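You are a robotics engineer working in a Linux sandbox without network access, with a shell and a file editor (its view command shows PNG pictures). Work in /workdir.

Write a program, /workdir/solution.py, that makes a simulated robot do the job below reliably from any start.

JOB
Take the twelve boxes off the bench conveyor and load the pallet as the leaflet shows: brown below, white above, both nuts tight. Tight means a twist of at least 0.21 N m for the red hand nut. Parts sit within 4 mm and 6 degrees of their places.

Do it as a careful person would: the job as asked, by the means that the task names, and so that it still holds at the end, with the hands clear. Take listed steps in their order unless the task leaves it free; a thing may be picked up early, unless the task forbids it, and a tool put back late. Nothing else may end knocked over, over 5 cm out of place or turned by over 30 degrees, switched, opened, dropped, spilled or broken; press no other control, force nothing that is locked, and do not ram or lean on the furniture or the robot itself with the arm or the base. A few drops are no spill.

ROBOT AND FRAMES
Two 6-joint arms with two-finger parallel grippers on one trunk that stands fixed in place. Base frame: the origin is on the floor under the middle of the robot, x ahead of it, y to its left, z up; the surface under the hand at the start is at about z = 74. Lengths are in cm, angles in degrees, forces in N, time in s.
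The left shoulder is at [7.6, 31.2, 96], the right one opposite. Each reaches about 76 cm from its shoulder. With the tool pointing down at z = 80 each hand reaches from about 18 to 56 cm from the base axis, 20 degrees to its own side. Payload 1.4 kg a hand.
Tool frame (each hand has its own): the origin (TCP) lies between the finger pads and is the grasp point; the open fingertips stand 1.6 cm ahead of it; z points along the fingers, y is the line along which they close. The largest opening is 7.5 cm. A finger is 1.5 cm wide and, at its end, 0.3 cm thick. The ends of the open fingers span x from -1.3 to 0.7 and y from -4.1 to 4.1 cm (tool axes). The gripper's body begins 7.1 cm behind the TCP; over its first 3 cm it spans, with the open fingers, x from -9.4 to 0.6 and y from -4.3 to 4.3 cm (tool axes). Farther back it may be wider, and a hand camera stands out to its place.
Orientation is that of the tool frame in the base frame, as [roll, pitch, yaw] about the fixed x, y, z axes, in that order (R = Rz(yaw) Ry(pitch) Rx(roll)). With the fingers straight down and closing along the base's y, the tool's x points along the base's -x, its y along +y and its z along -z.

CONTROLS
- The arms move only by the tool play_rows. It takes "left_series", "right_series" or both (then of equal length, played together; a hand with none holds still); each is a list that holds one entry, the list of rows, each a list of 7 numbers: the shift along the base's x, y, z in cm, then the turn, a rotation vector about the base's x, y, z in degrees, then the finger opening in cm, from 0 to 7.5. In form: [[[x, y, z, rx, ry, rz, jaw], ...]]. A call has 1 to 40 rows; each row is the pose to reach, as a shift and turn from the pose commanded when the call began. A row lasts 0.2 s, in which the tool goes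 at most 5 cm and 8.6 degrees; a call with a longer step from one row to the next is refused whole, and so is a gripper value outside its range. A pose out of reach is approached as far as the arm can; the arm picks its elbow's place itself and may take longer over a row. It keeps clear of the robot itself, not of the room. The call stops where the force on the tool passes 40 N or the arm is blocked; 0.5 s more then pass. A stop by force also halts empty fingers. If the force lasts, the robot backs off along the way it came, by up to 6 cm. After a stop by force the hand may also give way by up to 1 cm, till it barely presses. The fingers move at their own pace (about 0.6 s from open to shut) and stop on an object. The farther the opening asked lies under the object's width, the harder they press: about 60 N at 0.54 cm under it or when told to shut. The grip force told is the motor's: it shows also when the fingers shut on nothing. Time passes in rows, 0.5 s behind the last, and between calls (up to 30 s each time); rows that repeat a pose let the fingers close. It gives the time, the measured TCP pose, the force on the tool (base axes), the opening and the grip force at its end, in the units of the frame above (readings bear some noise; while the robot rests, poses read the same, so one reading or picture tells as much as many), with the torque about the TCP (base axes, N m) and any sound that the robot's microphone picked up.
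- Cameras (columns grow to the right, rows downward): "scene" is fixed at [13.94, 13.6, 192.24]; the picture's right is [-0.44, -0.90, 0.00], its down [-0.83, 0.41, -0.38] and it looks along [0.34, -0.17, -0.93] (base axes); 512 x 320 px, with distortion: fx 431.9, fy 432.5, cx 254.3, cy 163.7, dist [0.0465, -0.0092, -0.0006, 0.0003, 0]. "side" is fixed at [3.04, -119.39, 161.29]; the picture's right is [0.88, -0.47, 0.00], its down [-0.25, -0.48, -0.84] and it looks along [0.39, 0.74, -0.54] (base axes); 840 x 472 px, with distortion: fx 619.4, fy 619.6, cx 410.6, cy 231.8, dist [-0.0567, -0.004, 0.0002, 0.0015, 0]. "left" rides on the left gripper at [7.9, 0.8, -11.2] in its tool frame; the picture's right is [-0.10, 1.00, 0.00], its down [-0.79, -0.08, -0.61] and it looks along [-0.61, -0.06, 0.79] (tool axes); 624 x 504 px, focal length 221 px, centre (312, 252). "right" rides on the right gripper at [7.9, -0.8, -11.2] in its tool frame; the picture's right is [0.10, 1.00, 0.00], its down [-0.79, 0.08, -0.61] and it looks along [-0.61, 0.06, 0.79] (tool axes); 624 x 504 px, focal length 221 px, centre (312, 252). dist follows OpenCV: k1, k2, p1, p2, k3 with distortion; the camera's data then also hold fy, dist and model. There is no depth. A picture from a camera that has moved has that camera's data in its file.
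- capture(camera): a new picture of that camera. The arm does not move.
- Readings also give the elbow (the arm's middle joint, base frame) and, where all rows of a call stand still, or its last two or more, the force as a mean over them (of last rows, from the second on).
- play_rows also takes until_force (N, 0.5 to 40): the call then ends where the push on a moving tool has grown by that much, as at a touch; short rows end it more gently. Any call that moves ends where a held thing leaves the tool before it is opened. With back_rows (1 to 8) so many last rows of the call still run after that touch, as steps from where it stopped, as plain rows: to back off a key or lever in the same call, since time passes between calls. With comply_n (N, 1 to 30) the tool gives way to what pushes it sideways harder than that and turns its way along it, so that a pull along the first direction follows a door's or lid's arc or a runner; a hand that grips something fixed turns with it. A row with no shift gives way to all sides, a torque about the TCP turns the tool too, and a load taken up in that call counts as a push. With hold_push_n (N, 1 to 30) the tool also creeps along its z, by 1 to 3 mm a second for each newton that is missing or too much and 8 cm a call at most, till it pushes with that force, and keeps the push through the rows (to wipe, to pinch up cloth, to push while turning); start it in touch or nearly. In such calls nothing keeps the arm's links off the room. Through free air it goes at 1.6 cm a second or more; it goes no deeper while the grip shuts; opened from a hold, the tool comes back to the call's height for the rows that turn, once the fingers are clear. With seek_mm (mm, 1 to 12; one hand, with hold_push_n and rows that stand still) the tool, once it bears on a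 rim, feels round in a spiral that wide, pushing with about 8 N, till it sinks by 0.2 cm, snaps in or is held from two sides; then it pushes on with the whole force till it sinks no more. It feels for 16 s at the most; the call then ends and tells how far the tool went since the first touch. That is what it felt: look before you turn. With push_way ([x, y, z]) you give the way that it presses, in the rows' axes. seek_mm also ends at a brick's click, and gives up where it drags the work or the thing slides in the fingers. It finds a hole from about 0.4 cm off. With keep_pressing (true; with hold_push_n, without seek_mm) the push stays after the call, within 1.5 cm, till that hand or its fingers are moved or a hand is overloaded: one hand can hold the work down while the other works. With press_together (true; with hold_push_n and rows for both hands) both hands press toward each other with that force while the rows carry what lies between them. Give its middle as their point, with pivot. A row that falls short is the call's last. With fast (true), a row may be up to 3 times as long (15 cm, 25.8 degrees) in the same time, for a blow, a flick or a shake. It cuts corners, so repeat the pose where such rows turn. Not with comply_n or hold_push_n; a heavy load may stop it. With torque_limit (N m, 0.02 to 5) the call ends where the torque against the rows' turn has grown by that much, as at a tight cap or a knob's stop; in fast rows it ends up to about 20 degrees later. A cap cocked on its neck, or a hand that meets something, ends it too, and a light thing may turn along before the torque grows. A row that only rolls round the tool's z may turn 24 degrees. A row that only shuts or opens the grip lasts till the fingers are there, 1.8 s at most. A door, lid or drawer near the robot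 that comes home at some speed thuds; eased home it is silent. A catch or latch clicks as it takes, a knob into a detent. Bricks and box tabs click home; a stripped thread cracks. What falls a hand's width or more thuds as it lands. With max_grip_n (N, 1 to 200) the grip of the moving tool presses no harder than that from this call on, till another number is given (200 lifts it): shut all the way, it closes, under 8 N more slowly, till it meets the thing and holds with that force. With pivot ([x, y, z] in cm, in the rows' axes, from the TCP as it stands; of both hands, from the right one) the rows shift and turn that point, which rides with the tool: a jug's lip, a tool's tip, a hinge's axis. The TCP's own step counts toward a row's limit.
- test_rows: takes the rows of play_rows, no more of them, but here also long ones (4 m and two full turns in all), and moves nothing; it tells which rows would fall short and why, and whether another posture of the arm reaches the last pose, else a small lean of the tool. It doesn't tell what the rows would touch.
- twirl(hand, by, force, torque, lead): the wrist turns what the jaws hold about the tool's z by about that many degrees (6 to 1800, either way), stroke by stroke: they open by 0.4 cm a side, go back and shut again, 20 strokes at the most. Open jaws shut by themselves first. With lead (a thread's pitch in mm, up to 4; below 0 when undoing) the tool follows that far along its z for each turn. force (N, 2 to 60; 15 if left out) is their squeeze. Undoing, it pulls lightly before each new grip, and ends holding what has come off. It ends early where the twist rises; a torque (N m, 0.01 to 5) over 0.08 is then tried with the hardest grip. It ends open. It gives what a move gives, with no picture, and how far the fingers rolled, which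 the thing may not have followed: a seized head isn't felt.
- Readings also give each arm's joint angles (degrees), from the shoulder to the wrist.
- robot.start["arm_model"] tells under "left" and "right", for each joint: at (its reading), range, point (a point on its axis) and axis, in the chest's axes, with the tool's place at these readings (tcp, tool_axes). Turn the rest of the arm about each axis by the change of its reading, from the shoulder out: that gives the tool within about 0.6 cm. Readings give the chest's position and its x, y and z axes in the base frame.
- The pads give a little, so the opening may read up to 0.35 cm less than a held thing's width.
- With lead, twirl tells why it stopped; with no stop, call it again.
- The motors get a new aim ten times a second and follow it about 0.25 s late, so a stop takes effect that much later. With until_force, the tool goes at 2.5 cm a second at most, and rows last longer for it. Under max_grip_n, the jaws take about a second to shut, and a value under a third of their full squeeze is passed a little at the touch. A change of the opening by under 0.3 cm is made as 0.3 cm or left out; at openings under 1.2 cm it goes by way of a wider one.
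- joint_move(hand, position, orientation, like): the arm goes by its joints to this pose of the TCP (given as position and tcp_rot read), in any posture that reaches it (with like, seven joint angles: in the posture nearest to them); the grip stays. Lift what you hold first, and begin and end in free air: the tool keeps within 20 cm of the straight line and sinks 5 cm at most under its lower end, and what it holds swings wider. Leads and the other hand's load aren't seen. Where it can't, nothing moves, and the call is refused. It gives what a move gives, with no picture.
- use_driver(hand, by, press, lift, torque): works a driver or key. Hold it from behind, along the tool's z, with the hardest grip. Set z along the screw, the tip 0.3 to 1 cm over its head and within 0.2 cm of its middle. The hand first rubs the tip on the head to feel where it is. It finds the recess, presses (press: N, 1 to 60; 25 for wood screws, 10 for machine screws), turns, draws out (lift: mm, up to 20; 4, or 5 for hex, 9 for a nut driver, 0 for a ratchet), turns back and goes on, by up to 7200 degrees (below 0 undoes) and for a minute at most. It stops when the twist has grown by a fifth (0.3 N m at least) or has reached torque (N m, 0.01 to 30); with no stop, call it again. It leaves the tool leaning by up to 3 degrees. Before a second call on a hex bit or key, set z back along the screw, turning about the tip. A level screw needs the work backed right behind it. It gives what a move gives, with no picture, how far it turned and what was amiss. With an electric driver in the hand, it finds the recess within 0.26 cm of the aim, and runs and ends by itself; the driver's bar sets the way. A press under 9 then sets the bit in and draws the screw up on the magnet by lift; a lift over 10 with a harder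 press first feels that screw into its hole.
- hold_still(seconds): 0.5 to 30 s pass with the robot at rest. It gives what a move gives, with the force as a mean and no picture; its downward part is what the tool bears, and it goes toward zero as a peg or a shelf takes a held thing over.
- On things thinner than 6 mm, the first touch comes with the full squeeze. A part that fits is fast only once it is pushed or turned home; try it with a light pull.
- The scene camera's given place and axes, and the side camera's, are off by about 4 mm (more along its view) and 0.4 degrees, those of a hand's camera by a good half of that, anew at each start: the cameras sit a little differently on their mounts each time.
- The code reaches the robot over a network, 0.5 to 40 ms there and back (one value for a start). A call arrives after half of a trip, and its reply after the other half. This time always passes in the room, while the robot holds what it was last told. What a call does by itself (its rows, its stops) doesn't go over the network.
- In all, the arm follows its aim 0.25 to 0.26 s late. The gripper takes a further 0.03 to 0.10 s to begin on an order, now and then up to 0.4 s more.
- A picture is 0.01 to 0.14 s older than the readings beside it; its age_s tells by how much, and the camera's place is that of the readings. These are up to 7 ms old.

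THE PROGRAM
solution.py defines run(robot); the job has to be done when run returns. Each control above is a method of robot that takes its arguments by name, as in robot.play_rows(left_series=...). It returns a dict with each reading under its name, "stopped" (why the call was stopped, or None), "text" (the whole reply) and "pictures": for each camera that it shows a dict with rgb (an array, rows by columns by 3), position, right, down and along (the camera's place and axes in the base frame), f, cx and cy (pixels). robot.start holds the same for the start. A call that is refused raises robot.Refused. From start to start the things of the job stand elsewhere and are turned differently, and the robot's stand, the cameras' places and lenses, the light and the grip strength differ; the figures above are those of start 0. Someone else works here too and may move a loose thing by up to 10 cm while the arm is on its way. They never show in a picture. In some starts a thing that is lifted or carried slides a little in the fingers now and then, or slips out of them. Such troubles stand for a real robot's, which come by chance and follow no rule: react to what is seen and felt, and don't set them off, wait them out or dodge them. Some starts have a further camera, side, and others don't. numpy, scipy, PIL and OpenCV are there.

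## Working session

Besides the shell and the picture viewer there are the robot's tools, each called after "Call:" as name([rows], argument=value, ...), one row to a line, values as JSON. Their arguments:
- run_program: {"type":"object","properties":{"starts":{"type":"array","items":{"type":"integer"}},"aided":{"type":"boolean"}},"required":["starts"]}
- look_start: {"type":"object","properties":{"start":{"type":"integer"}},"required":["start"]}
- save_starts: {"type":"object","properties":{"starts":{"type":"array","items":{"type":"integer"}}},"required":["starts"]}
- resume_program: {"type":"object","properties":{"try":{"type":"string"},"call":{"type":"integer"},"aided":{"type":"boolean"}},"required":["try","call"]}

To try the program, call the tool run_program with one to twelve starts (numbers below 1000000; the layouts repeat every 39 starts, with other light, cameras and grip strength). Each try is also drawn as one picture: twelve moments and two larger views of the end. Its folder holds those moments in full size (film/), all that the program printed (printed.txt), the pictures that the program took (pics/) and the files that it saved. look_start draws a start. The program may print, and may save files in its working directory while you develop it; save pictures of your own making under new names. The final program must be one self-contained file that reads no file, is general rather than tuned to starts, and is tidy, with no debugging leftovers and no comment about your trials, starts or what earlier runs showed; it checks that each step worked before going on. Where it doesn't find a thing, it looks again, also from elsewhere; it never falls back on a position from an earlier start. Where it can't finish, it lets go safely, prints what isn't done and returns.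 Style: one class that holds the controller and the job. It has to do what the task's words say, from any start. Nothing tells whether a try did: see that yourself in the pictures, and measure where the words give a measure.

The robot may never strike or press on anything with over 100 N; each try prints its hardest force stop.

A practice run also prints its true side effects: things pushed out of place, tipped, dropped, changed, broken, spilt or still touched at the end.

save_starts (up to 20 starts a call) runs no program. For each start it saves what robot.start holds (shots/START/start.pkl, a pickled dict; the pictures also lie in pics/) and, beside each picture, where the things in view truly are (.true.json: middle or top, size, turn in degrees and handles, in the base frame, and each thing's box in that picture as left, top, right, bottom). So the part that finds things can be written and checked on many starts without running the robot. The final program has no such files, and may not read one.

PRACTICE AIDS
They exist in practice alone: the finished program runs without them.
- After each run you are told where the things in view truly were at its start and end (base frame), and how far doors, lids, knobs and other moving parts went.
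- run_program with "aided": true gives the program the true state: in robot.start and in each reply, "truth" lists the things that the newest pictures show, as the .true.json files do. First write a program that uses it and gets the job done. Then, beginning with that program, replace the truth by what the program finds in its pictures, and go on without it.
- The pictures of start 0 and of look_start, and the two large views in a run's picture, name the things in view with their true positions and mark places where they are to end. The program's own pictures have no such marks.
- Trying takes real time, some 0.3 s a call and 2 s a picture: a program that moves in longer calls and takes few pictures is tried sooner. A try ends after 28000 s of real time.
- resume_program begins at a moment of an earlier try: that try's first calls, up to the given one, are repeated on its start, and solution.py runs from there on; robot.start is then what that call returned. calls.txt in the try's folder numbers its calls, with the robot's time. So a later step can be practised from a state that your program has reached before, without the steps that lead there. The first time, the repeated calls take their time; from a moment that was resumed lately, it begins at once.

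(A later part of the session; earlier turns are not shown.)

```bash
cd /workdir/src; cat p4_model.py
```

```text
# ------------------------------------------------------------------------------------- controller

BOXES = [f"{colour} box {k}" for colour in ("brown", "white") for k in range(1, 7)]
POSTS, NUTS = [f"post {k}" for k in range(1, 5)], ["nut 1", "nut 2"]
MOVABLE = ["pallet", "plate", "lid"] + NUTS + BOXES + POSTS
# Standard deviations of a pose: shift along, and turn about, the axes of what it rests on.
FOUND = (0.6, 0.6, 0.03, 0.15, 0.15, 4)
SET_DOWN = (0.3, 0.3, 0.1, 1.5, 1.5, 3)
JOSTLED = (0.1, 0.1, 0, 0, 0, 0.4)
IN_GRIP = (0.25, 0.06, 0.25, 0.6, 2.5, 0.6)
SLID = (0.4, 0.06, 0.4, 2.5, 5, 0.5)
STRAYED = (0.8, 0.8, 0.3, 4, 4, 7)
HAULED = (1.2, 1.2, 0, 0, 0, 6)
JOINT_ERRORS = {"offset": (0.5, 0.7, 0.7, 3.5, 3, 3), "sag": (0, 0.5, 0.7, 2.5, 1.2, 0), "play": 0}

POOR, FAIR, CLEAR, GOOD = 0.22, 0.35, 0.48, 0.58    # grades of how well a part fits a picture
HOVER = 3.6    # how far above a grip the hand stops to look
DETOUR = 12    # the cost of an extra move, in the units of strain
PINCH = 0.8    # the fingers' ends hold a part about this far ahead of the TCP
TILTS = np.arange(-56, 41, 8)    # of the tool about its closing line; below 0 the camera is underneath
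FULL_GRIP = 200
GRIP_FORCE = {"brown": 30, "white": 30, "post": 40, "nut": 40, "plate": FULL_GRIP, "lid": FULL_GRIP, "pallet": 40}
SNUG, TIGHT = 0.17, 0.42    # twist of a nut that meets the lid, and of one that is done: twice what is asked
WRIST_STIFFNESS = 0.145    # N m for each degree that the hand turns less than told
EASY_REACH = 56    # a pallet whose sockets lie farther ahead is drawn up for loading
TRIM_LIMIT = np.array([5, 5, 5, 15, 15, 8])    # how far each soft joint may be aimed past its goal
# Where each hand's camera looks, as seen from the post rack: the first two to calibrate, all to search.
LOOKOUTS = {"right": [(12, -6, 3), (10, -22, 3), (4, -40, 0), (26, -42, 0), (0, 0, 3)],
            "left": [(10, 10, 6), (8, 22, 8), (26, 28, 8), (14, 44, 3)]}
CUBE_TURNS = pose(Rotation.create_group("O").as_matrix().round())


def kind_of(name):
    return name.split()[0]


def cheapest(moves):
    return min(moves, key=lambda move: move.cost)


def backed(tools, distance):
    """Tool poses drawn upward without a step along the closing line."""
    up = (0, 0, 1) - tools[..., :3, 1] * tools[..., 2, 1, None]
    return pose(p=distance * up / norm(up, axis=-1, keepdims=True)) @ tools


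def pitched(tools, angle):
    """Tool poses leant along the closing line, about the fingertips."""
    tips = tools @ shift(z=FINGER[0][0])
    turn = angle * np.cross(tools[..., :3, 1], (0, 0, 1))
    return moved(tips, np.concatenate([0 * turn, turn], -1)) @ shift(z=-FINGER[0][0])


def symmetries(kind):
    """The turns after which a part fills the same place."""
    turns = spin(z=np.arange(0, 360, {"post": 90, "nut": 15}.get(kind, 180)))
    if kind in ("post", "nut"):
        return np.vstack([turns, shift(z=SIZE[kind][2]) @ spin(x=180) @ turns])
    return turns


class PalletLoader:
    """The model of the bench, the control of the arms, and the job."""

    def __init__(self, robot):
        self.robot = robot
        self.random = np.random.default_rng(0)
        self.parts = []                     # things whose place is known
        self.parent, self.local = {}, {}    # every frame's pose in its parent frame
        self.error = {}                     # joint errors: constant, from gravity, and from play
        self.slot, self.covariance = {}, np.zeros((0, 0))
        self.joints, self.reading, self.opening = {}, {}, {}
        self.stowed = []                    # parts that have been loaded and checked
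        self.home = None                    # where the pallet was found
        self.backdrop = None                # the first scene picture, blank where loose parts stood
        self.balked = []                    # tool poses at which something went wrong
        self.misses = Counter()             # how often each part was not recognized where it was expected
        for hand in SIDE:
            self.put(hand + " base", np.eye(4), (2.5, 2.5, 1.2, 0.5, 0.9, 0.5))
            self.parent[hand] = hand + " base"
            for source, spread in JOINT_ERRORS.items():
                self.error[hand, source] = np.zeros(6)
                self.doubt((hand, source), spread)
            # Whatever the errors, in mid-workspace the fingertips lie close to where they are read.
            self.joints[hand] = np.array([-15 * SIDE[hand], 35, 85, 60, 0, 0])
            self.local[hand] = forward(hand, self.joints[hand])
            rows = solve(twist_basis(self.world(hand)), self.leverage(hand))[:3]
            linked = rows @ self.covariance
            self.covariance -= linked.T @ solve(linked @ rows.T + 0.6 ** 2 * np.eye(3), linked)
        self.take_reply(robot.start, SIDE)
        self.command, self.jaw = dict(self.reading), dict.fromkeys(SIDE, FULL_OPENING)
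        self.trim = {hand: np.zeros(6) for hand in SIDE}

    # ---- the model: frames with uncertain poses

    def world(self, name):
        return np.eye(4) if name is None else self.world(self.parent[name]) @ self.local[name]

    def put(self, name, T, spread, parent=None):
        """Take a frame to be at T from now on, fixed to its parent."""
        self.parent[name], self.local[name] = parent, inverse(self.world(parent)) @ T
        self.doubt(name, spread, afresh=True)
        if kind_of(name) in MESHES and name not in self.parts:
            self.parts.append(name)

    def forget(self, name):
        """Take a part to be missing; its last pose is kept as a hint for the search."""
        self.put(name, self.world(name), STRAYED)
        self.parts.remove(name)

    def doubt(self, name, spread, afresh=False):
        """Add to the uncertainty of a frame or of a set of joint errors."""
        if name not in self.slot:
            self.slot[name] = slice(len(self.covariance), len(self.covariance) + 6)
            self.covariance = np.pad(self.covariance, (0, 6))
        slot = self.slot[name]
        if afresh:
            self.covariance[slot] = self.covariance[:, slot] = 0
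        axes = np.kron(np.eye(2), self.local.get(name, np.eye(4))[:3, :3])
        self.covariance[slot, slot] += axes.T * np.square(spread) @ axes

    def leverage(self, name):
        """Motion of a frame about the origin per unit of each of the filter's unknowns."""
        if name is None:
            return np.zeros((6, len(self.covariance)))
        result, T = self.leverage(self.parent[name]), self.world(name)
        if name in SIDE:
            by_joint = twist_basis(pose(p=T[:3, 3])) @ jacobian(name, self.joints[name])
            result[:, self.slot[name, "offset"]] = result[:, self.slot[name, "play"]] = by_joint
            result[:, self.slot[name, "sag"]] = by_joint * gravity_load(name, self.joints[name])
        else:
            result[:, self.slot[name]] = twist_basis(T)
        return result

    def correct(self, change):
        for name, slot in self.slot.items():
            if name in self.error:
                self.error[name] = self.error[name] + change[slot]
            else:
                self.local[name] = self.local[name] @ moved(np.eye(4), change[slot])
        for hand in SIDE:
            self.local[hand] = forward(hand, self.posture(hand))

    def joint_error(self, hand, joints):
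        sag = self.error[hand, "sag"] * gravity_load(hand, joints)
        return self.error[hand, "offset"] + self.error[hand, "play"] + sag

    def posture(self, hand):
        """The true joint angles."""
        return self.joints[hand] + self.joint_error(hand, self.joints[hand])

    def take_reply(self, reply, hands_moved):
        for hand, side in SIDE.items():
            turn = Rotation.from_euler("xyz", reply[hand + "_tcp_rot"], degrees=True)
            self.reading[hand] = pose(turn.as_matrix(), reply[hand + "_position"])
            self.joints[hand] = backward(hand, self.reading[hand])
            if np.isnan(self.joints[hand]).any():
                a = reply[hand + "_joint angles"]
                self.joints[hand] = np.array([-side * a[0], a[1], a[3], a[4], side * (a[5] - 90), -side * a[6]])
            self.opening[hand] = reply[hand + "_opening"]
            if hand in hands_moved:
                slot = self.slot[hand, "play"]
                self.error[hand, "play"] = 0.8 * self.error[hand, "play"]
                self.covariance[slot] *= 0.8
                self.covariance[:, slot] *= 0.8
                self.doubt((hand, "play"), (0.09, 0.05, 0.05, 0.15, 0.15, 0.15))
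            self.local[hand] = forward(hand, self.posture(hand))

    def rides_on(self, name, frame):
        return name is not None and (name == frame or self.rides_on(self.parent[name], frame))

    def load(self, hand):
        """What the hand holds, or None."""
        return next((name for name in self.parts if self.parent[name] == hand), None)

    def solids(self, without=(), extra=()):
        """Blocks to keep clear of, as clearance takes them; extra is a list of (kind, pose)."""
        things = [(kind_of(name), self.world(name)) for name in self.parts
                  if not any(self.rides_on(name, other) for other in without)]
        blocks = []
        for kind, T in things + [("trunk", np.eye(4))] + list(extra):
            into = inverse(T).astype(np.float32)
            for x, y, a, b, low, high in SOLIDS[kind]:
                middle, size = np.float32([[x, y, (low + high) / 2], [a, b, high - low]])[..., None]
                blocks.append((into[:3, :3], into[:3, 3:] - middle, size / 2))
        return blocks

    def ground(self, places, without=()):
        """Height of the uppermost broad surface at each place (x, y)."""
        height = np.full(len(places), BENCH_TOP)
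        for name in self.parts:
            T = self.world(name)
            if kind_of(name) not in ("leaflet", "nut", "post") and T[2, 2] > 0.98 and not any(self.rides_on(name, n) for n in (*without, *SIDE)):
                _, _, a, b, _, top = SOLIDS[kind_of(name)][0]
                over = (np.abs((places - T[:2, 3]) @ T[:2, :2]) < (a / 2, b / 2)).all(1)
                height[over] = np.maximum(height[over], T[2, 3] + top)
        return height

    # ---- seeing

    def snap(self, camera):
        """A new picture, undistorted, with a mask of where the robot is not in the way."""
        picture = self.robot.capture(camera=camera)["pictures"][camera]
        focal = np.array([picture["f"], picture.get("fy", picture["f"])])
        centre = np.array([picture["cx"], picture["cy"]]) - 0.5
        rgb = np.asarray(picture["rgb"], np.uint8)
        if np.any(picture.get("dist", 0)):
            matrix = np.vstack([np.c_[np.diag(focal), centre], (0, 0, 1)])
            rgb = cv2.undistort(rgb, matrix, np.array(picture["dist"], float))
        frame = camera + " camera"
        if frame not in self.local:
            u, _, v = np.linalg.svd(np.c_[picture["right"], picture["down"], picture["along"]])
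            spread, parent = ((0.2, 0.3), camera) if camera in SIDE else ((0.6, 0.4), None)
            self.put(frame, pose(u @ v, picture["position"]), np.repeat(spread, 3), parent)
        if camera in SIDE:
            rgb = rgb[:int(centre[1] + 0.36 * focal[1]) // 2 * 2]    # below this is the gripper's body
        view = Record(frame=frame, eye=self.world(frame), rgb=neutralized(rgb), focal=focal, centre=centre)
        view.clear = self.robot_mask(view) == 0
        drawing = self.draw(view)
        ids = drawing.ids[::2, ::2] * view.clear
        if ids.any():    # the exposure varies: make the picture as bright as the model
            view.rgb *= np.median(drawing.colours.sum(1)[ids[ids > 0]] / (view.rgb[ids > 0].sum(1) + 1))
        return view

    def robot_mask(self, view):
        mask = np.zeros(view.rgb.shape[:2], np.uint8)
        for hand in SIDE:
            T, half = self.world(hand), self.opening[hand] / 2
            if self.parent[view.frame] == hand:
                hulls = [[(x, side * y, z) for z, back, t in FINGER for x in (back, 0.78) for y in (half, half + t)]
                         for side in (-1, 1)]
                hulls = [hull[k:k + 8] for hull in hulls for k in range(0, len(hull) - 4, 4)]
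                for hull in hulls + [rectangle(-4.3, 0, 10.2, 2 * half + 4.8, -5.9)]:
                    pixels = project(view, carry(T, np.array(hull))).astype(np.int32)
                    cv2.fillConvexPoly(mask, cv2.convexHull(pixels), 1)
            else:
                middles, radii = self.arm_spheres(hand, self.posture(hand), self.opening[hand])
                depths = carry(inverse(view.eye), middles)[:, 2]
                for pixel, radius, depth in zip(project(view, middles).astype(int).tolist(), radii, depths):
                    if depth > 5:
                        cv2.circle(mask, pixel, int((radius + 0.7) / depth * view.focal[0]), 1, -1)
        return cv2.dilate(mask, np.ones((11, 11)), borderValue=1)

    def draw(self, view):
        view.eye = self.world(view.frame)
        meshes = MESHES if self.parent[view.frame] in SIDE else FAR_MESHES
        shadowed = {name: 0 if name in POSTS else 0.5 for name in map(self.load, SIDE)}    # by the gripper
        return render(view, [(meshes[kind_of(name)], self.world(name), shadowed.get(name, 1)) for name in self.parts])

    def align(self, view):
        """Where a camera's direction is very uncertain, get it roughly right from the picture as a whole."""
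        basis = twist_basis(self.world(view.frame))
        rows = solve(basis, self.leverage(view.frame))
        spread = rows @ self.covariance @ rows.T
        if np.trace(spread[3:, 3:]) > 2 ** 2:
            drawing = self.draw(view)
            edges = edge_points(view, drawing)
            if len(edges.uv) > 100:
                motion = -align_pictures(view, paint(view, drawing, 200), edges, edges.owner >= 0, view.eye,
                                         np.linalg.cholesky(spread), self.random)
                matrix = basis.T @ edges.slope.T @ edges.slope @ basis / (len(edges.uv) * 1.5 ** 2)
                gain = self.covariance @ rows.T @ solve(np.eye(6) + matrix @ spread, matrix)
                self.correct(gain @ motion)
                self.covariance = self.covariance - gain @ rows @ self.covariance

    def track(self, view):
        """Correct the model by a picture. Tells how well each part in view fits, and how many edges speak for it."""
        self.align(view)
        prior, change = self.covariance, np.zeros(len(self.covariance))
        for reach in (12, 5, 3):
            drawing = self.draw(view)
            edges, drawn = edge_points(view, drawing), paint(view, drawing, 10 + 4 * reach)
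            count = np.bincount(edges.owner, minlength=len(self.parts))
            step, covariance, fits, support = -change, prior, {}, Counter()
            view.fit = {}  # DEV
            if count.sum() == 0:
                break
            match_edges(view, drawn, edges, reach)
            for number in sorted(np.flatnonzero(count >= 6), key=lambda k: (self.parts[k] == "conveyor", -count[k])):
                name, own, surfaces = self.parts[number], edges.owner == number, drawing.owner == number
                if name in ("bench", "leaflet"):
                    continue
                basis = twist_basis(self.world(name))
                rows = solve(basis, self.leverage(name) - self.leverage(view.frame))
                looseness = np.repeat((0.15, 0.4) if name == "conveyor" else (0.025, 0.12), 3)
                expected, spread = rows @ step, rows @ covariance @ rows.T + np.diag(looseness ** 2)
                matrix, evidence, agreement = fit_motion(edges.slope[own] @ basis, edges.shifts[own],
                                                         edges.merit[own], expected, spread, reach, self.random)
                telling = ((edges.contrast[own] / 12) ** 2).clip(0.3 * (edges.beyond[own] != number), 1)
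                outline = np.average(agreement, weights=telling)
                if reach > 3 or name == "conveyor":
                    outline *= 1.5
                elif self.parent[view.frame] in SIDE:
                    outline = weakest_agreement(agreement, edges.normal[own] * telling[:, None] ** 0.5)
                colour = np.average([1, *drawing.likeness[surfaces]], weights=[8, *drawing.area[surfaces]])
                view.fit[name] = (count[number], outline, colour, edges.uv[own], agreement)  # DEV
                support[name] = (agreement - 0.5).sum()
                fit = outline * (colour > 0.35 or name in ("rack", "pallet") or self.parent[name] is not None)
                if not 0 < fit < FAIR or count[number] >= 25 or agreement.mean() < 0.1:
                    fits[name] = fit
                if fit > FAIR:
                    gain = covariance @ rows.T @ np.linalg.inv(np.eye(6) + matrix @ spread)
                    step = step + gain @ (evidence - matrix @ expected)
                    covariance = covariance - gain @ matrix @ rows @ covariance
            self.correct(step)
            change += step
        self.covariance = (covariance + covariance.T) / 2
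        weight = dict(zip(self.parts, count.clip(0, 300)))
        load = [name for name in fits if self.rides_on(name, "pallet")]
        around = [name for name in fits if self.parent[name] not in SIDE]
        overall, together = (np.average([GOOD, *map(fits.get, names)], weights=[1, *map(weight.get, names)])
                             for names in (around, load))
        # Little shows of a loaded pallet, so it is judged together with its load.
        return Record(fits=fits | {"pallet": together} if load else fits, support=support, overall=overall)

    def scattered(self, name, region, attitudes=np.eye(4)[None], count=30000):
        """Random poses in which a part would rest in a region, given as (pose, length, width)."""
        frame, length, width = region
        x, y, yaw = self.random.uniform(-0.5, 0.5, (3, count)) * np.c_[[length, width, 360]]
        size = np.array(SIZE.get(kind_of(name), (0, 0, 0)))
        middles = pose(p=carry(frame, vector(x, y, 0))) @ spin(z=yaw) @ self.random.choice(attitudes, count)
        supports = carry(middles, self.random.uniform(-0.4, 0.4, (count, 1, 3)) * size)[:, 0]
        without = [name] if name in self.local else MOVABLE    # at first no part lies on another
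        middles[:, 2, 3] = self.ground(supports[:, :2], without) + np.abs(middles[:, 2, :3]) @ size / 2
        return middles @ shift(z=-size[2] / 2)

    def search_maps(self, view, name, paint_name):
        """What resemblance needs of a picture. Like parts, and what has not changed, hardly count."""
        colour = np.array(PAINTS[paint_name])
        others = [other for other in self.parts if not self.rides_on(other, name)]
        view.eye = self.world(view.frame)
        drawing = render(view, [(MESHES[kind_of(other)], self.world(other), 1) for other in others])
        twins = [number for number, other in enumerate(others) if kind_of(other) == kind_of(name)]
        fresh = view.clear & ~np.isin(drawing.owner, twins)[drawing.ids[::2, ::2]]
        lit, shaded = (likeness(view.rgb, k * colour, GLARE.get(paint_name, 0)) for k in (1, SHADE))
        if self.parent[view.frame] is None:
            lit *= (view.rgb.sum(2) / colour.sum()).clip(0, 1) ** (2 * (paint_name == "white"))
            if self.backdrop is not None:
                same = norm(cv2.GaussianBlur(view.rgb - self.backdrop, (0, 0), 1.2), axis=2) < 22
                fresh &= cv2.erode(same.astype(np.uint8), np.ones((9, 9))) == 0
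        colours = np.where(fresh[..., None], np.dstack([lit, shaded]), 0.2)
        colours = np.pad(colours[1:-1, 1:-1], ((1, 1), (1, 1), (0, 0)))
        slopes = gradients(view.rgb, 0.8) * view.clear[..., None]
        return [np.ascontiguousarray(layers, np.float32) for layers in (colours, *np.dsplit(slopes, 2))]

    def candidates(self, view, name, poses, spread):
        """The few poses that fit a part best to a picture, found by varying the given ones."""
        faces, size = body(kind_of(name)), np.array(SIZE.get(kind_of(name), (0, 0, 0)))
        maps, solids = self.search_maps(view, name, faces[0][1]), self.solids([name])
        middle, core = np.vstack([faces[0][0], faces[1][0]]).mean(0), max(size.min() / 2 - 0.8, 0)
        lively = cv2.GaussianBlur(norm(np.dstack(maps[1:]), axis=2), (0, 0), 8) ** 0.3
        promise = sample(cv2.blur(maps[0].max(2), (5, 5)) * lively, project(view, carry(poses, middle[None])))[:, 0]
        poses = poses[np.argsort(-promise * self.random.uniform(0.4, 1, len(poses)))[:6000]]
        for stride in (2, 1.4, 1, 0.5) * (3 if spread == STRAYED else 1) + (0.25, 0):
            centred = poses @ pose(p=middle)
            scores = resemblance(view, faces[:2] if name in NUTS else faces, poses, *maps)
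            scores *= clearance(centred[:, None, :3, 3], core, solids) > 0
            if spread == STRAYED:    # it must rest on something
                scores *= np.exp(-clearance(carry(poses, hull_points(kind_of(name), 4)), 0, solids) ** 2 / 4)
            # Keep the best of each neighbourhood, so that one spot does not crowd out the others.
            order, marks = np.argsort(-scores), np.c_[centred[:, :3, 3], np.abs(poses[:, :3, :3]) @ size / 2]
            best = order[np.sort(np.unique(marks[order] // 1.5, axis=0, return_index=True)[1])[:20]]
            steps = stride * np.array(spread) * self.random.normal(size=(50, len(best), 6))
            poses = np.vstack([poses[best], *(moved(centred[best], steps) @ pose(p=-middle))])
        view.scores = scores[best[:3]]  # DEV
        apart = norm(marks[best, None] - marks[best], axis=2) > 1
        worthy = scores[best] > max(0.22, 0.75 * scores.max())
        return [poses[k] for k in range(len(best)) if worthy[k] and apart[k, :k].all()][:4]

    def remembered(self):
        return [part.copy() for part in (self.parts, self.parent, self.local, self.error, self.slot, self.covariance)]

    def recall(self, memory):
        self.parts, self.parent, self.local, self.error, self.slot, self.covariance = [part.copy() for part in memory]

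    def best_fit(self, view, name, poses, spread, hand=None, to_beat=-np.inf):
        """Try a part in several poses, and enter it where it fits a picture best. Tells how well."""
        before = self.remembered()
        best = Record(support=to_beat, fit=0, memory=before)
        for T in poses:
            self.put(name, T, spread, hand)
            if name in BOXES and not hand:
                self.doubt(name, (0, 0, 0.08, 1, 1, 0))    # it may sit on a rail
            if name == "rack":
                for fixture, place in FURNITURE.items():
                    self.put(fixture, T @ shift(*place), (0.2, 0.2, 0.02, 0.05, 0.05, 0.2), name)
                for post, slot in zip(POSTS, RACK_SLOTS):
                    self.put(post, T @ shift(*slot, 0.45), (0.04, 0.04, 0.04, 0.5, 0.5, 2), name)
            verdict = self.track(view)
            if self.parent[view.frame] is None:    # from afar a nut or a post shows too few edges to judge by
                verdict.fits = dict.fromkeys(NUTS + POSTS, GOOD) | verdict.fits
            fit = min(verdict.fits.get(part, 0) for part in [name] + POSTS * (name == "rack"))
            support = verdict.support[name] if hand else sum(verdict.support.values())
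            if fit > FAIR and support > best.support:
                best = Record(support=support, fit=fit, memory=self.remembered())
            self.recall(before)
            if best.fit >= GOOD and T[2, 2] > 0.7 and not hand:
                break
        self.recall(best.memory)
        return best.fit

    def trace_pallet(self, view):
        """Where the pallet may have slid to, going by the looks of it together with its load."""
        before, T = self.remembered(), self.world("pallet")
        self.put("pallet", T, FOUND)
        drawing = self.draw(view)
        edges = edge_points(view, drawing)
        loaded = np.array([self.rides_on(name, "pallet") for name in self.parts])[edges.owner]
        self.recall(before)
        if loaded.sum() < 20:
            return T
        root = np.diag((4, 4, 0, 0, 0, 8))
        return T @ moved(np.eye(4), align_pictures(view, paint(view, drawing, 200), edges, loaded, T, root, self.random))

    def search(self, view, name):
        """Search a picture for a part, and enter it in the model if it is there. Tells how well it fits."""
        bench = self.world("bench"), *BENCH_SIZE
        if name not in self.local:
            region = (self.world("conveyor"), *BELT_SIZE) if name in BOXES else bench
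            poses = self.scattered(name, (shift(40), 70, 140) if name == "rack" else region)
            poses = [T @ spin(z=180 * (T[0, 0] < 0)) for T in self.candidates(view, name, poses, FOUND)]
            return self.best_fit(view, name, poses, FOUND)
        # It has been seen before: it may have been shifted, or have fallen on a side, or lean on something.
        fit, last = 0, self.world(name)
        nearby, falls = (pose(p=last[:3, 3]), 24, 24), 3 if name in BOXES + POSTS else 1
        lying = spin(x=[0, 90, 0], y=[0, 0, 90])[:falls]
        leaning = spin(*self.random.normal(0, 7 * falls, (2, 300, 1))) @ lying
        rounds = [(nearby, pose(levelled(last)[None, :3, :3]), FOUND),
                  (nearby if name in self.parts else bench, lying, FOUND), (nearby, leaning.reshape(-1, 4, 4), STRAYED)]
        for region, attitudes, spread in rounds:
            poses = [last, self.trace_pallet(view)] if name == "pallet" else [self.world(name)] * (name in self.parts)
            for T in self.candidates(view, name, self.scattered(name, region, attitudes), spread):
                poses.append(nearest(T @ symmetries(kind_of(name)), last))
                if name in BOXES and T[2, 2] < 0.7:    # only tape and label tell its top from its bottom
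                    poses.append(T @ shift(z=BOX[2]) @ spin(x=180))
            fit = self.best_fit(view, name, poses, spread) or fit
            say('    round', name, len(poses), view.scores, fit, self.world(name)[:3, 2:].T.ravel())  # DEV
            if fit >= GOOD:
                break
        return fit
```

```bash
cd /workdir/src; cat p5_move.py p6_plan.py
```

```text
    # ---- moving

    def reach_for(self, hand, tools):
        """True joint angles for true tool poses, and the strain of those postures."""
        joints = backward(hand, inverse(self.world(hand + " base")) @ tools)
        return joints, np.maximum(strain(joints), strain(joints - self.error[hand, "offset"]))

    def nearly(self, hand, tool):
        """The posture for a tool pose; if need be, with the tool leant a little about the fingertips."""
        for lean in range(13):
            x, y = lean * circle(0, 0, 1, 0)[:12 if lean else 1, :2].T
            tips = moved(tool @ shift(z=FINGER[0][0]), np.c_[np.zeros((len(x), 3)), x, y, 0 * x])
            joints, effort = self.reach_for(hand, tips @ shift(z=-FINGER[0][0]))
            if np.isfinite(effort.min()):
                return joints[effort.argmin()]
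        raise RuntimeError(f"a pose is out of the {hand} arm's reach")

    def tool_at(self, hand, joints):
        return self.world(hand + " base") @ forward(hand, joints)

    def arm_spheres(self, hand, joints, opening):
        base, spheres = self.world(hand + " base"), gripper_spheres(hand, opening)
        tool, links = arm_links(hand, joints)
        middles = np.concatenate([carry(base @ tool, spheres[:, :3]), carry(base, links)], -2)
        return middles, np.r_[spheres[:, 3], np.full(links.shape[-2], 5)]

    def gaps(self, hand, joints, opening, solids):
        """Clearance of the arm, and of what it holds, in each posture."""
        gaps, name = clearance(*self.arm_spheres(hand, joints, opening), solids), self.load(hand)
        if name:
            hull = carry(self.tool_at(hand, joints) @ self.local[name], hull_points(kind_of(name)))
            gaps = np.minimum(gaps, clearance(hull, 0, solids))
        return gaps

    def route(self, hand, goal, opening):
        """Postures on a short and roomy way to a tool pose, and the clearance at each."""
        def length(a, b):
            return norm((a - b) * (0.9, 0.8, 0.6, 0.4, 0.3, 0.22), axis=-1)

        def toll(gap):
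            return 1 + 60 * np.exp(-gap.clip(-2) / 0.7)

        solids = self.solids(without=[hand])
        ends = np.array([self.posture(hand), self.nearly(hand, goal)])
        for count in (40, 200):
            # Waypoints: above each end, and with the arm raised somewhere between them.
            rise = self.random.uniform(1.3, 4.2, (count, 1, 1)) ** 2
            away = rise * self.random.normal((0, 0, 1), (0.3, 0.3, 0), (count, 2, 3))
            away[:3] = vector(0, 0, [[3], [7], [12]])
            above, _ = self.reach_for(hand, pose(p=away) @ self.tool_at(hand, ends))
            between = ends[0] + self.random.uniform(-0.2, 1.2, (count, 1)).clip(0, 1) * (ends[1] - ends[0])
            between += self.random.uniform((-6, -40, -20, -20, -8, -8), (6, 0, 25, 10, 8, 8), (count, 6))
            nodes = np.vstack([above.reshape(-1, 6), between])
            nodes = np.vstack([ends, nodes[np.isfinite(strain(nodes - self.error[hand, "offset"]))]])
            room = self.gaps(hand, nodes, opening, solids)
            tolls, stretches = toll(room), {}
            cost = length(nodes[:, None], nodes) * (1.2 + (tolls[:, None] + tolls) / 6) + tolls[:, None] + tolls
            cost[0, 1] = 1e-3
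            while True:    # stretches are only examined once they lie on the cheapest way
                previous, way = dijkstra(cost, indices=0, return_predecessors=True)[1], [1]
                while way[0]:
                    way.insert(0, previous[way[0]])
                legs = list(zip(way, way[1:]))
                if all(leg in stretches for leg in legs):
                    break
                for a, b in set(legs) - set(stretches):
                    path = np.linspace(nodes[a], nodes[b], int(length(nodes[a], nodes[b]) / 1.3) + 3)
                    stretches[a, b] = np.c_[path, self.gaps(hand, path, opening, solids)][1:]
                    cost[a, b] = 4 + length(nodes[a], nodes[b]) * toll(stretches[a, b][:, 6]).mean()
            path = np.vstack([np.r_[ends[0], room[0]]] + [stretches[leg] for leg in legs])
            if path[:, 6].min() > min(room[0], room[1], 0.8) - 0.3:
                return path[:, :6], path[:, 6]
        raise RuntimeError(f"the {hand} arm has no clear way")

    def play(self, hand, postures, jaw=None, hold=0, **options):
        """Take the arm through true postures, a row each, allowing for joint errors and friction."""
        if jaw is not None:
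            self.jaw[hand] = min(jaw, FULL_OPENING)
        postures = np.reshape(postures, (-1, 6))
        lead = FRICTION_LAG * np.tanh(np.diff(postures, axis=0, prepend=[self.posture(hand)]) / 0.2)
        rows = [self.command[hand]]
        for aim in forward(hand, postures - self.joint_error(hand, postures) + self.trim[hand] + lead):
            step = difference(rows[-1], aim)
            count = int(max(norm(step[:3]) / 4.9, norm(step[3:]) / 8.4)) + 1
            rows += list(moved(rows[-1], np.linspace(0, step, count + 1)[1:]))
        rows = np.array(rows[1:] + rows[-1:] * hold)
        for chunk in np.array_split(rows, (len(rows) + 39) // 40):
            series = np.c_[difference(self.command[hand], chunk), np.full(len(chunk), self.jaw[hand])]
            reply = self.robot.play_rows(**{hand + "_series": [series.tolist()]}, **options)
            self.take_reply(reply, [hand])
            stopped = reply["stopped"] or "out of reach" * ("out of reach" in reply["text"])
            self.command[hand] = self.reading[hand] if stopped else chunk[-1]
            if stopped:
                raise RuntimeError(f"the {hand} arm was stopped: {stopped}")
            if self.load(hand) and self.opening[hand] < EMPTY:
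                raise RuntimeError(f"{self.load(hand)} has slipped out")
        return reply

    def retrim(self, hand, wanted):
        """Learn from where the free arm has come to rest; small misses are mostly chance."""
        miss = (wanted - self.posture(hand)).clip(-3, 3)
        trim = self.trim[hand] + miss * (0.3 + 0.6 * np.abs(miss).clip(0, 1))
        self.trim[hand] = trim.clip(-TRIM_LIMIT, TRIM_LIMIT)

    def travel(self, hand, goal, jaw=None):
        """Go to a tool pose round whatever is in the way; slowly where there is little room."""
        path, gaps = self.route(hand, goal, max(self.opening[hand], jaw or 0))
        tools = forward(hand, path)
        steps = difference(tools[:-1], tools[1:])
        steps = np.maximum(norm(steps[:, :3], axis=1), 0.56 * norm(steps[:, 3:], axis=1)) + 1e-6
        done = np.cumsum(steps) - steps / 2
        speed = np.minimum((1 + 0.8 * gaps[1:]).clip(1, 4.5), np.sqrt(0.5 + 2.5 * np.minimum(done, steps.sum() - done)))
        clock = np.r_[0, np.cumsum(steps / speed)]
        ticks = np.linspace(0, clock[-1], int(clock[-1]) + 2)[1:]
        self.play(hand, np.column_stack([np.interp(ticks, clock, joint) for joint in path.T]), jaw, hold=1)
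        self.retrim(hand, path[-1])

    def glide(self, hand, *goals, pace=1.0, free=True, **options):
        """Go through tool poses in straight lines, pace cm a row; free means that nothing is touched."""
        tools = [self.world(hand)]
        for goal in goals:
            step = difference(tools[-1], goal)
            count = int(max(norm(step[:3]), 0.2 * norm(step[3:])) / pace) + 1
            tools += list(moved(tools[-1], np.linspace(0, step, count + 1)[1:]))
        path = [self.nearly(hand, tool) for tool in tools[1:]]
        reply = self.play(hand, path, **options)
        if free:
            self.retrim(hand, path[-1])
        return reply

    def settle(self, hand, goal, tolerance, pace=1.0):
        """Glide to a tool pose and correct until the hand is that close to it."""
        for _ in range(5):
            self.glide(hand, goal, pace=pace)
            if norm(difference(self.world(hand), goal)[:3] * (1, 1, 0.6)) < tolerance:
                break

    def parked(self, hand):
        return np.abs(self.posture(hand) - REST[hand]).max() < 10

    def park(self, hand):
        """Put an arm beside the trunk. A move by joints makes its commanded pose known again."""
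        if not self.parked(hand):
            self.travel(hand, self.tool_at(hand, REST[hand]))
            angles = Rotation.from_matrix(self.command[hand][:3, :3]).as_euler("xyz", degrees=True)
            self.take_reply(self.robot.joint_move(hand=hand, position=self.command[hand][:3, 3].tolist(),
                                                  orientation=angles.tolist()), [hand])
            self.trim[hand] = np.zeros(6)

    def peer_at(self, hand, point):
        """Bring a hand's camera over a point, from a side that the arm finds easy, and take a picture."""
        self.park(OTHER[hand])
        aside, slant, distance = self.random.uniform((-70, 20, 25), (70, 60, 40), (600, 3)).T
        eyes = pose(p=point) @ spin(z=heading(point - SHOULDER[hand]) + aside) @ spin(y=-slant) @ shift(z=distance)
        tools = eyes @ spin(y=CAMERA_SLANT) @ DOWN @ pose(p=-CAMERA_PLACE)
        joints, cost = self.reach_for(hand, tools)
        usable = np.flatnonzero(np.isfinite(cost))
        if len(usable):
            usable = usable[self.gaps(hand, joints[usable], FULL_OPENING, self.solids(without=[hand])) > 4]
        if not len(usable):
            raise RuntimeError(f"the {hand} camera cannot be brought there")
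        self.travel(hand, tools[usable[(cost + slant / 15 + distance / 4)[usable].argmin()]], FULL_OPENING)
        return self.look(hand)

    # ---- planning grips

    def grips(self, name, T):
        """Ways to grip a part in the pose T: tool poses in its frame, with their widths and costs."""
        kind, options = kind_of(name), {}
        size = np.array(HANDLE.get(kind, SIZE[kind]))
        floor = SOLIDS[kind][0][5] if kind in HANDLE else 0
        upright = (T @ CUBE_TURNS)[:, 2, 2]
        for frame in CUBE_TURNS[upright > upright.max() - 1e-6]:
            length, width, height = size @ np.abs(frame[:3, :3])
            if width > (2 if kind in HANDLE else 6):
                continue
            for yaw, along, tilt, depth in product(range(0, 90, 15 if kind == "nut" else 90),
                                                   (0, -1.2, 1.2, -2.4, 2.4, -3.5, 3.5), TILTS, (0.9, 1.7)):
                lowest = floor + 0.3 + 0.82 * np.cos(np.radians(tilt)) + 0.78 * abs(np.sin(np.radians(tilt)))
                level = max(height - depth, lowest)
                if abs(along) <= max(0, length / 2 - 1.5):
                    cost = (tilt / 25) ** 2 + (along / (0.8 if kind in HANDLE else 1.8)) ** 2 + 3 * (1.7 - depth)
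                    options[frame.tobytes(), yaw, along, tilt, level] = (
                        frame, yaw, along, level - height / 2, tilt, width, cost)
        frame, yaw, along, level, tilt, width, cost = map(np.array, zip(*options.values()))
        pinch = shift(z=size[2] / 2) @ frame @ spin(z=yaw) @ shift(along, 0, level)
        return Record(tools=pinch @ spin(y=tilt) @ DOWN @ shift(z=-PINCH), width=width, cost=cost)

    def stances(self, hand, tools, raised, width, solids):
        """Cost of working at each tool pose, coming from the raised one, and the best opening there."""
        joints, effort = self.reach_for(hand, np.stack([tools, raised]))
        cost, opening = np.full(len(tools), np.inf), np.zeros(len(tools))
        for size, slack in product(np.unique(width), (0.6, 1.3, 2.2)):
            k = np.flatnonzero(np.isfinite(effort.sum(0)) & (width == size))
            if len(k) and size + slack <= FULL_OPENING:
                gap = clearance(*self.arm_spheres(hand, joints[:, k], size + slack), solids).min(0)
                total = effort[:, k].mean(0) + 12 * np.exp(-gap / 0.3) + 8 * np.exp(-slack / 0.6)
                better = (total < cost[k]) & (gap > 0)
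                cost[k[better]], opening[k[better]] = total[better], size + slack
        for T in self.balked:
            cost += 4 * (norm((tools - T)[:, :3] * (2.5, 2.5, 2.5, 0.15), axis=(1, 2)) < 1)
        return cost, opening

    def pick_costs(self, hand, name, grips, T, without=()):
        """For each grip: the cost of taking the part from the pose T, and the best pitch and opening.

        A pitched tool reaches farther; the part rights itself between the fingers as they close.
        """
        kind, rows = kind_of(name), []
        solids = self.solids([name, *without], [(kind, T)] if kind in HANDLE else [])
        for pitch in (0, -7, 7, -14, 14, -20, 20, -26, 26, -32, 32)[:11 if name in BOXES or kind in HANDLE else 3]:
            raise_by = 1.6 * abs(np.radians(pitch)) * (kind in HANDLE)
            tools = shift(z=raise_by) @ pitched(T @ grips.tools, pitch)
            width = grips.width + abs(np.radians(pitch)) * (2.5 if kind in HANDLE else 3.7)
            cost, opening = self.stances(hand, tools, backed(tools, HOVER), width, solids)
            rows.append((cost + (pitch / 7) ** 2 + 2 * (pitch != 0), opening, inverse(T) @ tools))
        cost, opening, approach = map(np.array, zip(*rows))
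        best = cost.argmin(0), np.arange(cost.shape[1])
        return cost[best] + grips.cost, approach[best], opening[best]

    def place_costs(self, hand, name, grips, seat):
        """For each grip: the cost of putting the part in a seat, and the best turn of it and opening."""
        turns, extra = symmetries(kind_of(name)), 0
        if name in BOXES:    # it may go in leaning a little, lower edge first
            lean = np.repeat((0, -4, 4, -8, 8, -12, 12), len(turns))
            turns = shift(z=np.radians(np.abs(lean)) * BOX[1] / 2) @ spin(x=lean) @ np.tile(turns, (7, 1, 1))
            extra = (np.abs(lean) + (lean / 3) ** 2)[:, None]
        T, solids = self.world(seat.parent) @ seat.local, self.solids([name])
        tools = (T @ turns[:, None] @ grips.tools).reshape(-1, 4, 4)
        raised = shift(z=0 if self.parent[name] == hand else seat.entry + 1.5) @ tools
        cost, opening = self.stances(hand, tools, raised, np.tile(grips.width, len(turns)), solids)
        if name in POSTS:    # it is better if the camera sees the foot go in
            sight = np.linspace(T[:3, 3] + (0, 0, seat.entry + 1), carry(tools, CAMERA_PLACE[None])[:, 0], 12, axis=1)
            cost += 4 * (clearance(sight, 0, solids) < 0.2)
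        cost = cost.reshape(len(turns), -1) + extra
        best = cost.argmin(0), np.arange(cost.shape[1])
        return cost[best], turns[best[0]], opening.reshape(cost.shape)[best]

    def best_move(self, name, seat, T=None, without=()):
        """The easiest way for one hand to take a part (from the pose T, if given) to a seat."""
        T = self.world(name) if T is None else T
        grips, moves = self.grips(name, T), []
        for hand in SIDE:
            cost, approach, opening = self.pick_costs(hand, name, grips, T, without)
            k = np.flatnonzero(np.isfinite(cost))
            if seat and len(k):
                cost[k] += self.place_costs(hand, name, Record(tools=grips.tools[k], width=grips.width[k]), seat)[0]
            k = cost.argmin()
            moves.append(Record(cost=cost[k], hand=hand, name=name, seat=seat, grip=grips.tools[k],
                                width=grips.width[k], approach=approach[k], opening=opening[k]))
        return min(moves, key=lambda move: move.cost)

    def free_spots(self, name, attitude, keep_clear=()):
        """Poses on the bench or the belt where a part could be set down, with the same side up as in attitude."""
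        hull, attitude = hull_points(kind_of(name)), pose(levelled(attitude)[:3, :3])
        attitude = spin(z=-heading(attitude[:3, int(abs(attitude[2, 0]) > 0.5)])) @ attitude
        points = carry(attitude, hull)
        attitude = shift(*-points.mean(0)[:2], -points[:, 2].min()) @ attitude
        x, y, yaw = self.random.uniform(-0.5, 0.5, (3, 4000)) * np.c_[[*BENCH_SIZE, 360]]
        lanes = shift(*np.meshgrid(np.arange(-16.5, 10, 1.5), (-6.1, 6.1)), BELT).reshape(-1, 4, 4) @ spin(z=90)
        spots = np.vstack([self.world("bench") @ shift(x, y) @ spin(z=yaw), self.world("conveyor") @ lanes]) @ attitude
        points = carry(spots, hull)
        on_bench = (np.abs(carry(inverse(self.world("bench")), points)[..., :2]) < np.array(BENCH_SIZE) / 2 - 1.5)
        spots, points = spots[on_bench.all((1, 2))], points[on_bench.all((1, 2))]
        free = clearance(points + (0, 0, 1.2), 0, self.solids([name])) > 0.8
        return spots[free & (clearance(points, 0, self.solids([name, "bench", "conveyor"], keep_clear)) > 1.5)]

    def move_aside(self, name, seat=None, keep_clear=(), attitude=None):
        """The easiest move of a part to a free spot, from which it can go on to the seat."""
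        T = self.world(name)
        attitude = T if attitude is None else attitude
        first, second = self.grips(name, T), self.grips(name, attitude)
        spots, coming, going = self.free_spots(name, attitude, keep_clear), [], []
        for hand in SIDE:
            come, go = (self.reach_for(hand, shift(z=HOVER) @ spots[:, None] @ g.tools)[1] for g in (first, second))
            coming.append((come + self.pick_costs(hand, name, first, T)[0]).min(1))
            going.append((go + second.cost + (self.place_costs(hand, name, second, seat)[0] if seat else 0)).min(1))
        bound, best = np.min(coming, 0) + np.min(going, 0), Record(cost=np.inf)
        for _ in range(12):
            if bound.min(initial=np.inf) + 2 >= best.cost:
                break
            spot = spots[bound.argmin()]
            move = self.best_move(name, Record(parent=None, local=spot, entry=0))
            if move.cost < best.cost:
                move.cost += self.best_move(name, seat, spot).cost
                best = cheapest([best, move])
            bound[norm(spots[:, :3, 3] - spot[:3, 3], axis=1) < 1.4] = np.inf
        return best

    def halfway(self, name, seat):
        """The best first of several moves to a seat. A box that lies on its side is first stood on an end."""
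        T, stages, moves = self.world(name), [(np.eye(4), seat, 1)], []
        if (T @ symmetries(kind_of(name)))[:, 2, 2].max() < 0.7:
            stages.append((T, None, 5))
            if name in BOXES and abs(T[2, 0]) < 0.7:
                stages += [(spin(y=turn), None, 3) for turn in (-90, 90)]
        for attitude, goal, detours in stages:
            moves.append(self.move_aside(name, goal, attitude=attitude))
            moves[-1].cost += detours * DETOUR
        return cheapest(moves)

    def next_move(self, names, seat):
        """What to do next to get one of these parts into a seat: go there, go halfway, or make room."""
        best = cheapest([self.best_move(name, seat) for name in names])
        if best.cost < DETOUR + 10:
            return best
        pick = cheapest([self.best_move(name, None) for name in names])
        if pick.cost + DETOUR < best.cost:
            best = cheapest([best, self.halfway(pick.name, seat)])
        loose = [other for other in self.parts if other in BOXES + POSTS + NUTS and self.parent[other] is None]
        for name, other in product(names, loose):
            T = self.world(name)
            if other != name and pick.cost > DETOUR and norm(self.world(other)[:3, 3] - T[:3, 3]) < 14:
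                if self.best_move(name, None, without=[other]).cost + DETOUR / 2 < pick.cost:
                    around = [(kind_of(name), shift(x) @ T) for x in (-9, -6, -3, 0)]
                    clearing = self.move_aside(other, keep_clear=around)
                    if np.isfinite(clearing.cost):
                        return clearing
        if np.isinf(best.cost):
            raise RuntimeError(f"no arm can bring {names[0]} to its place")
        return best
```

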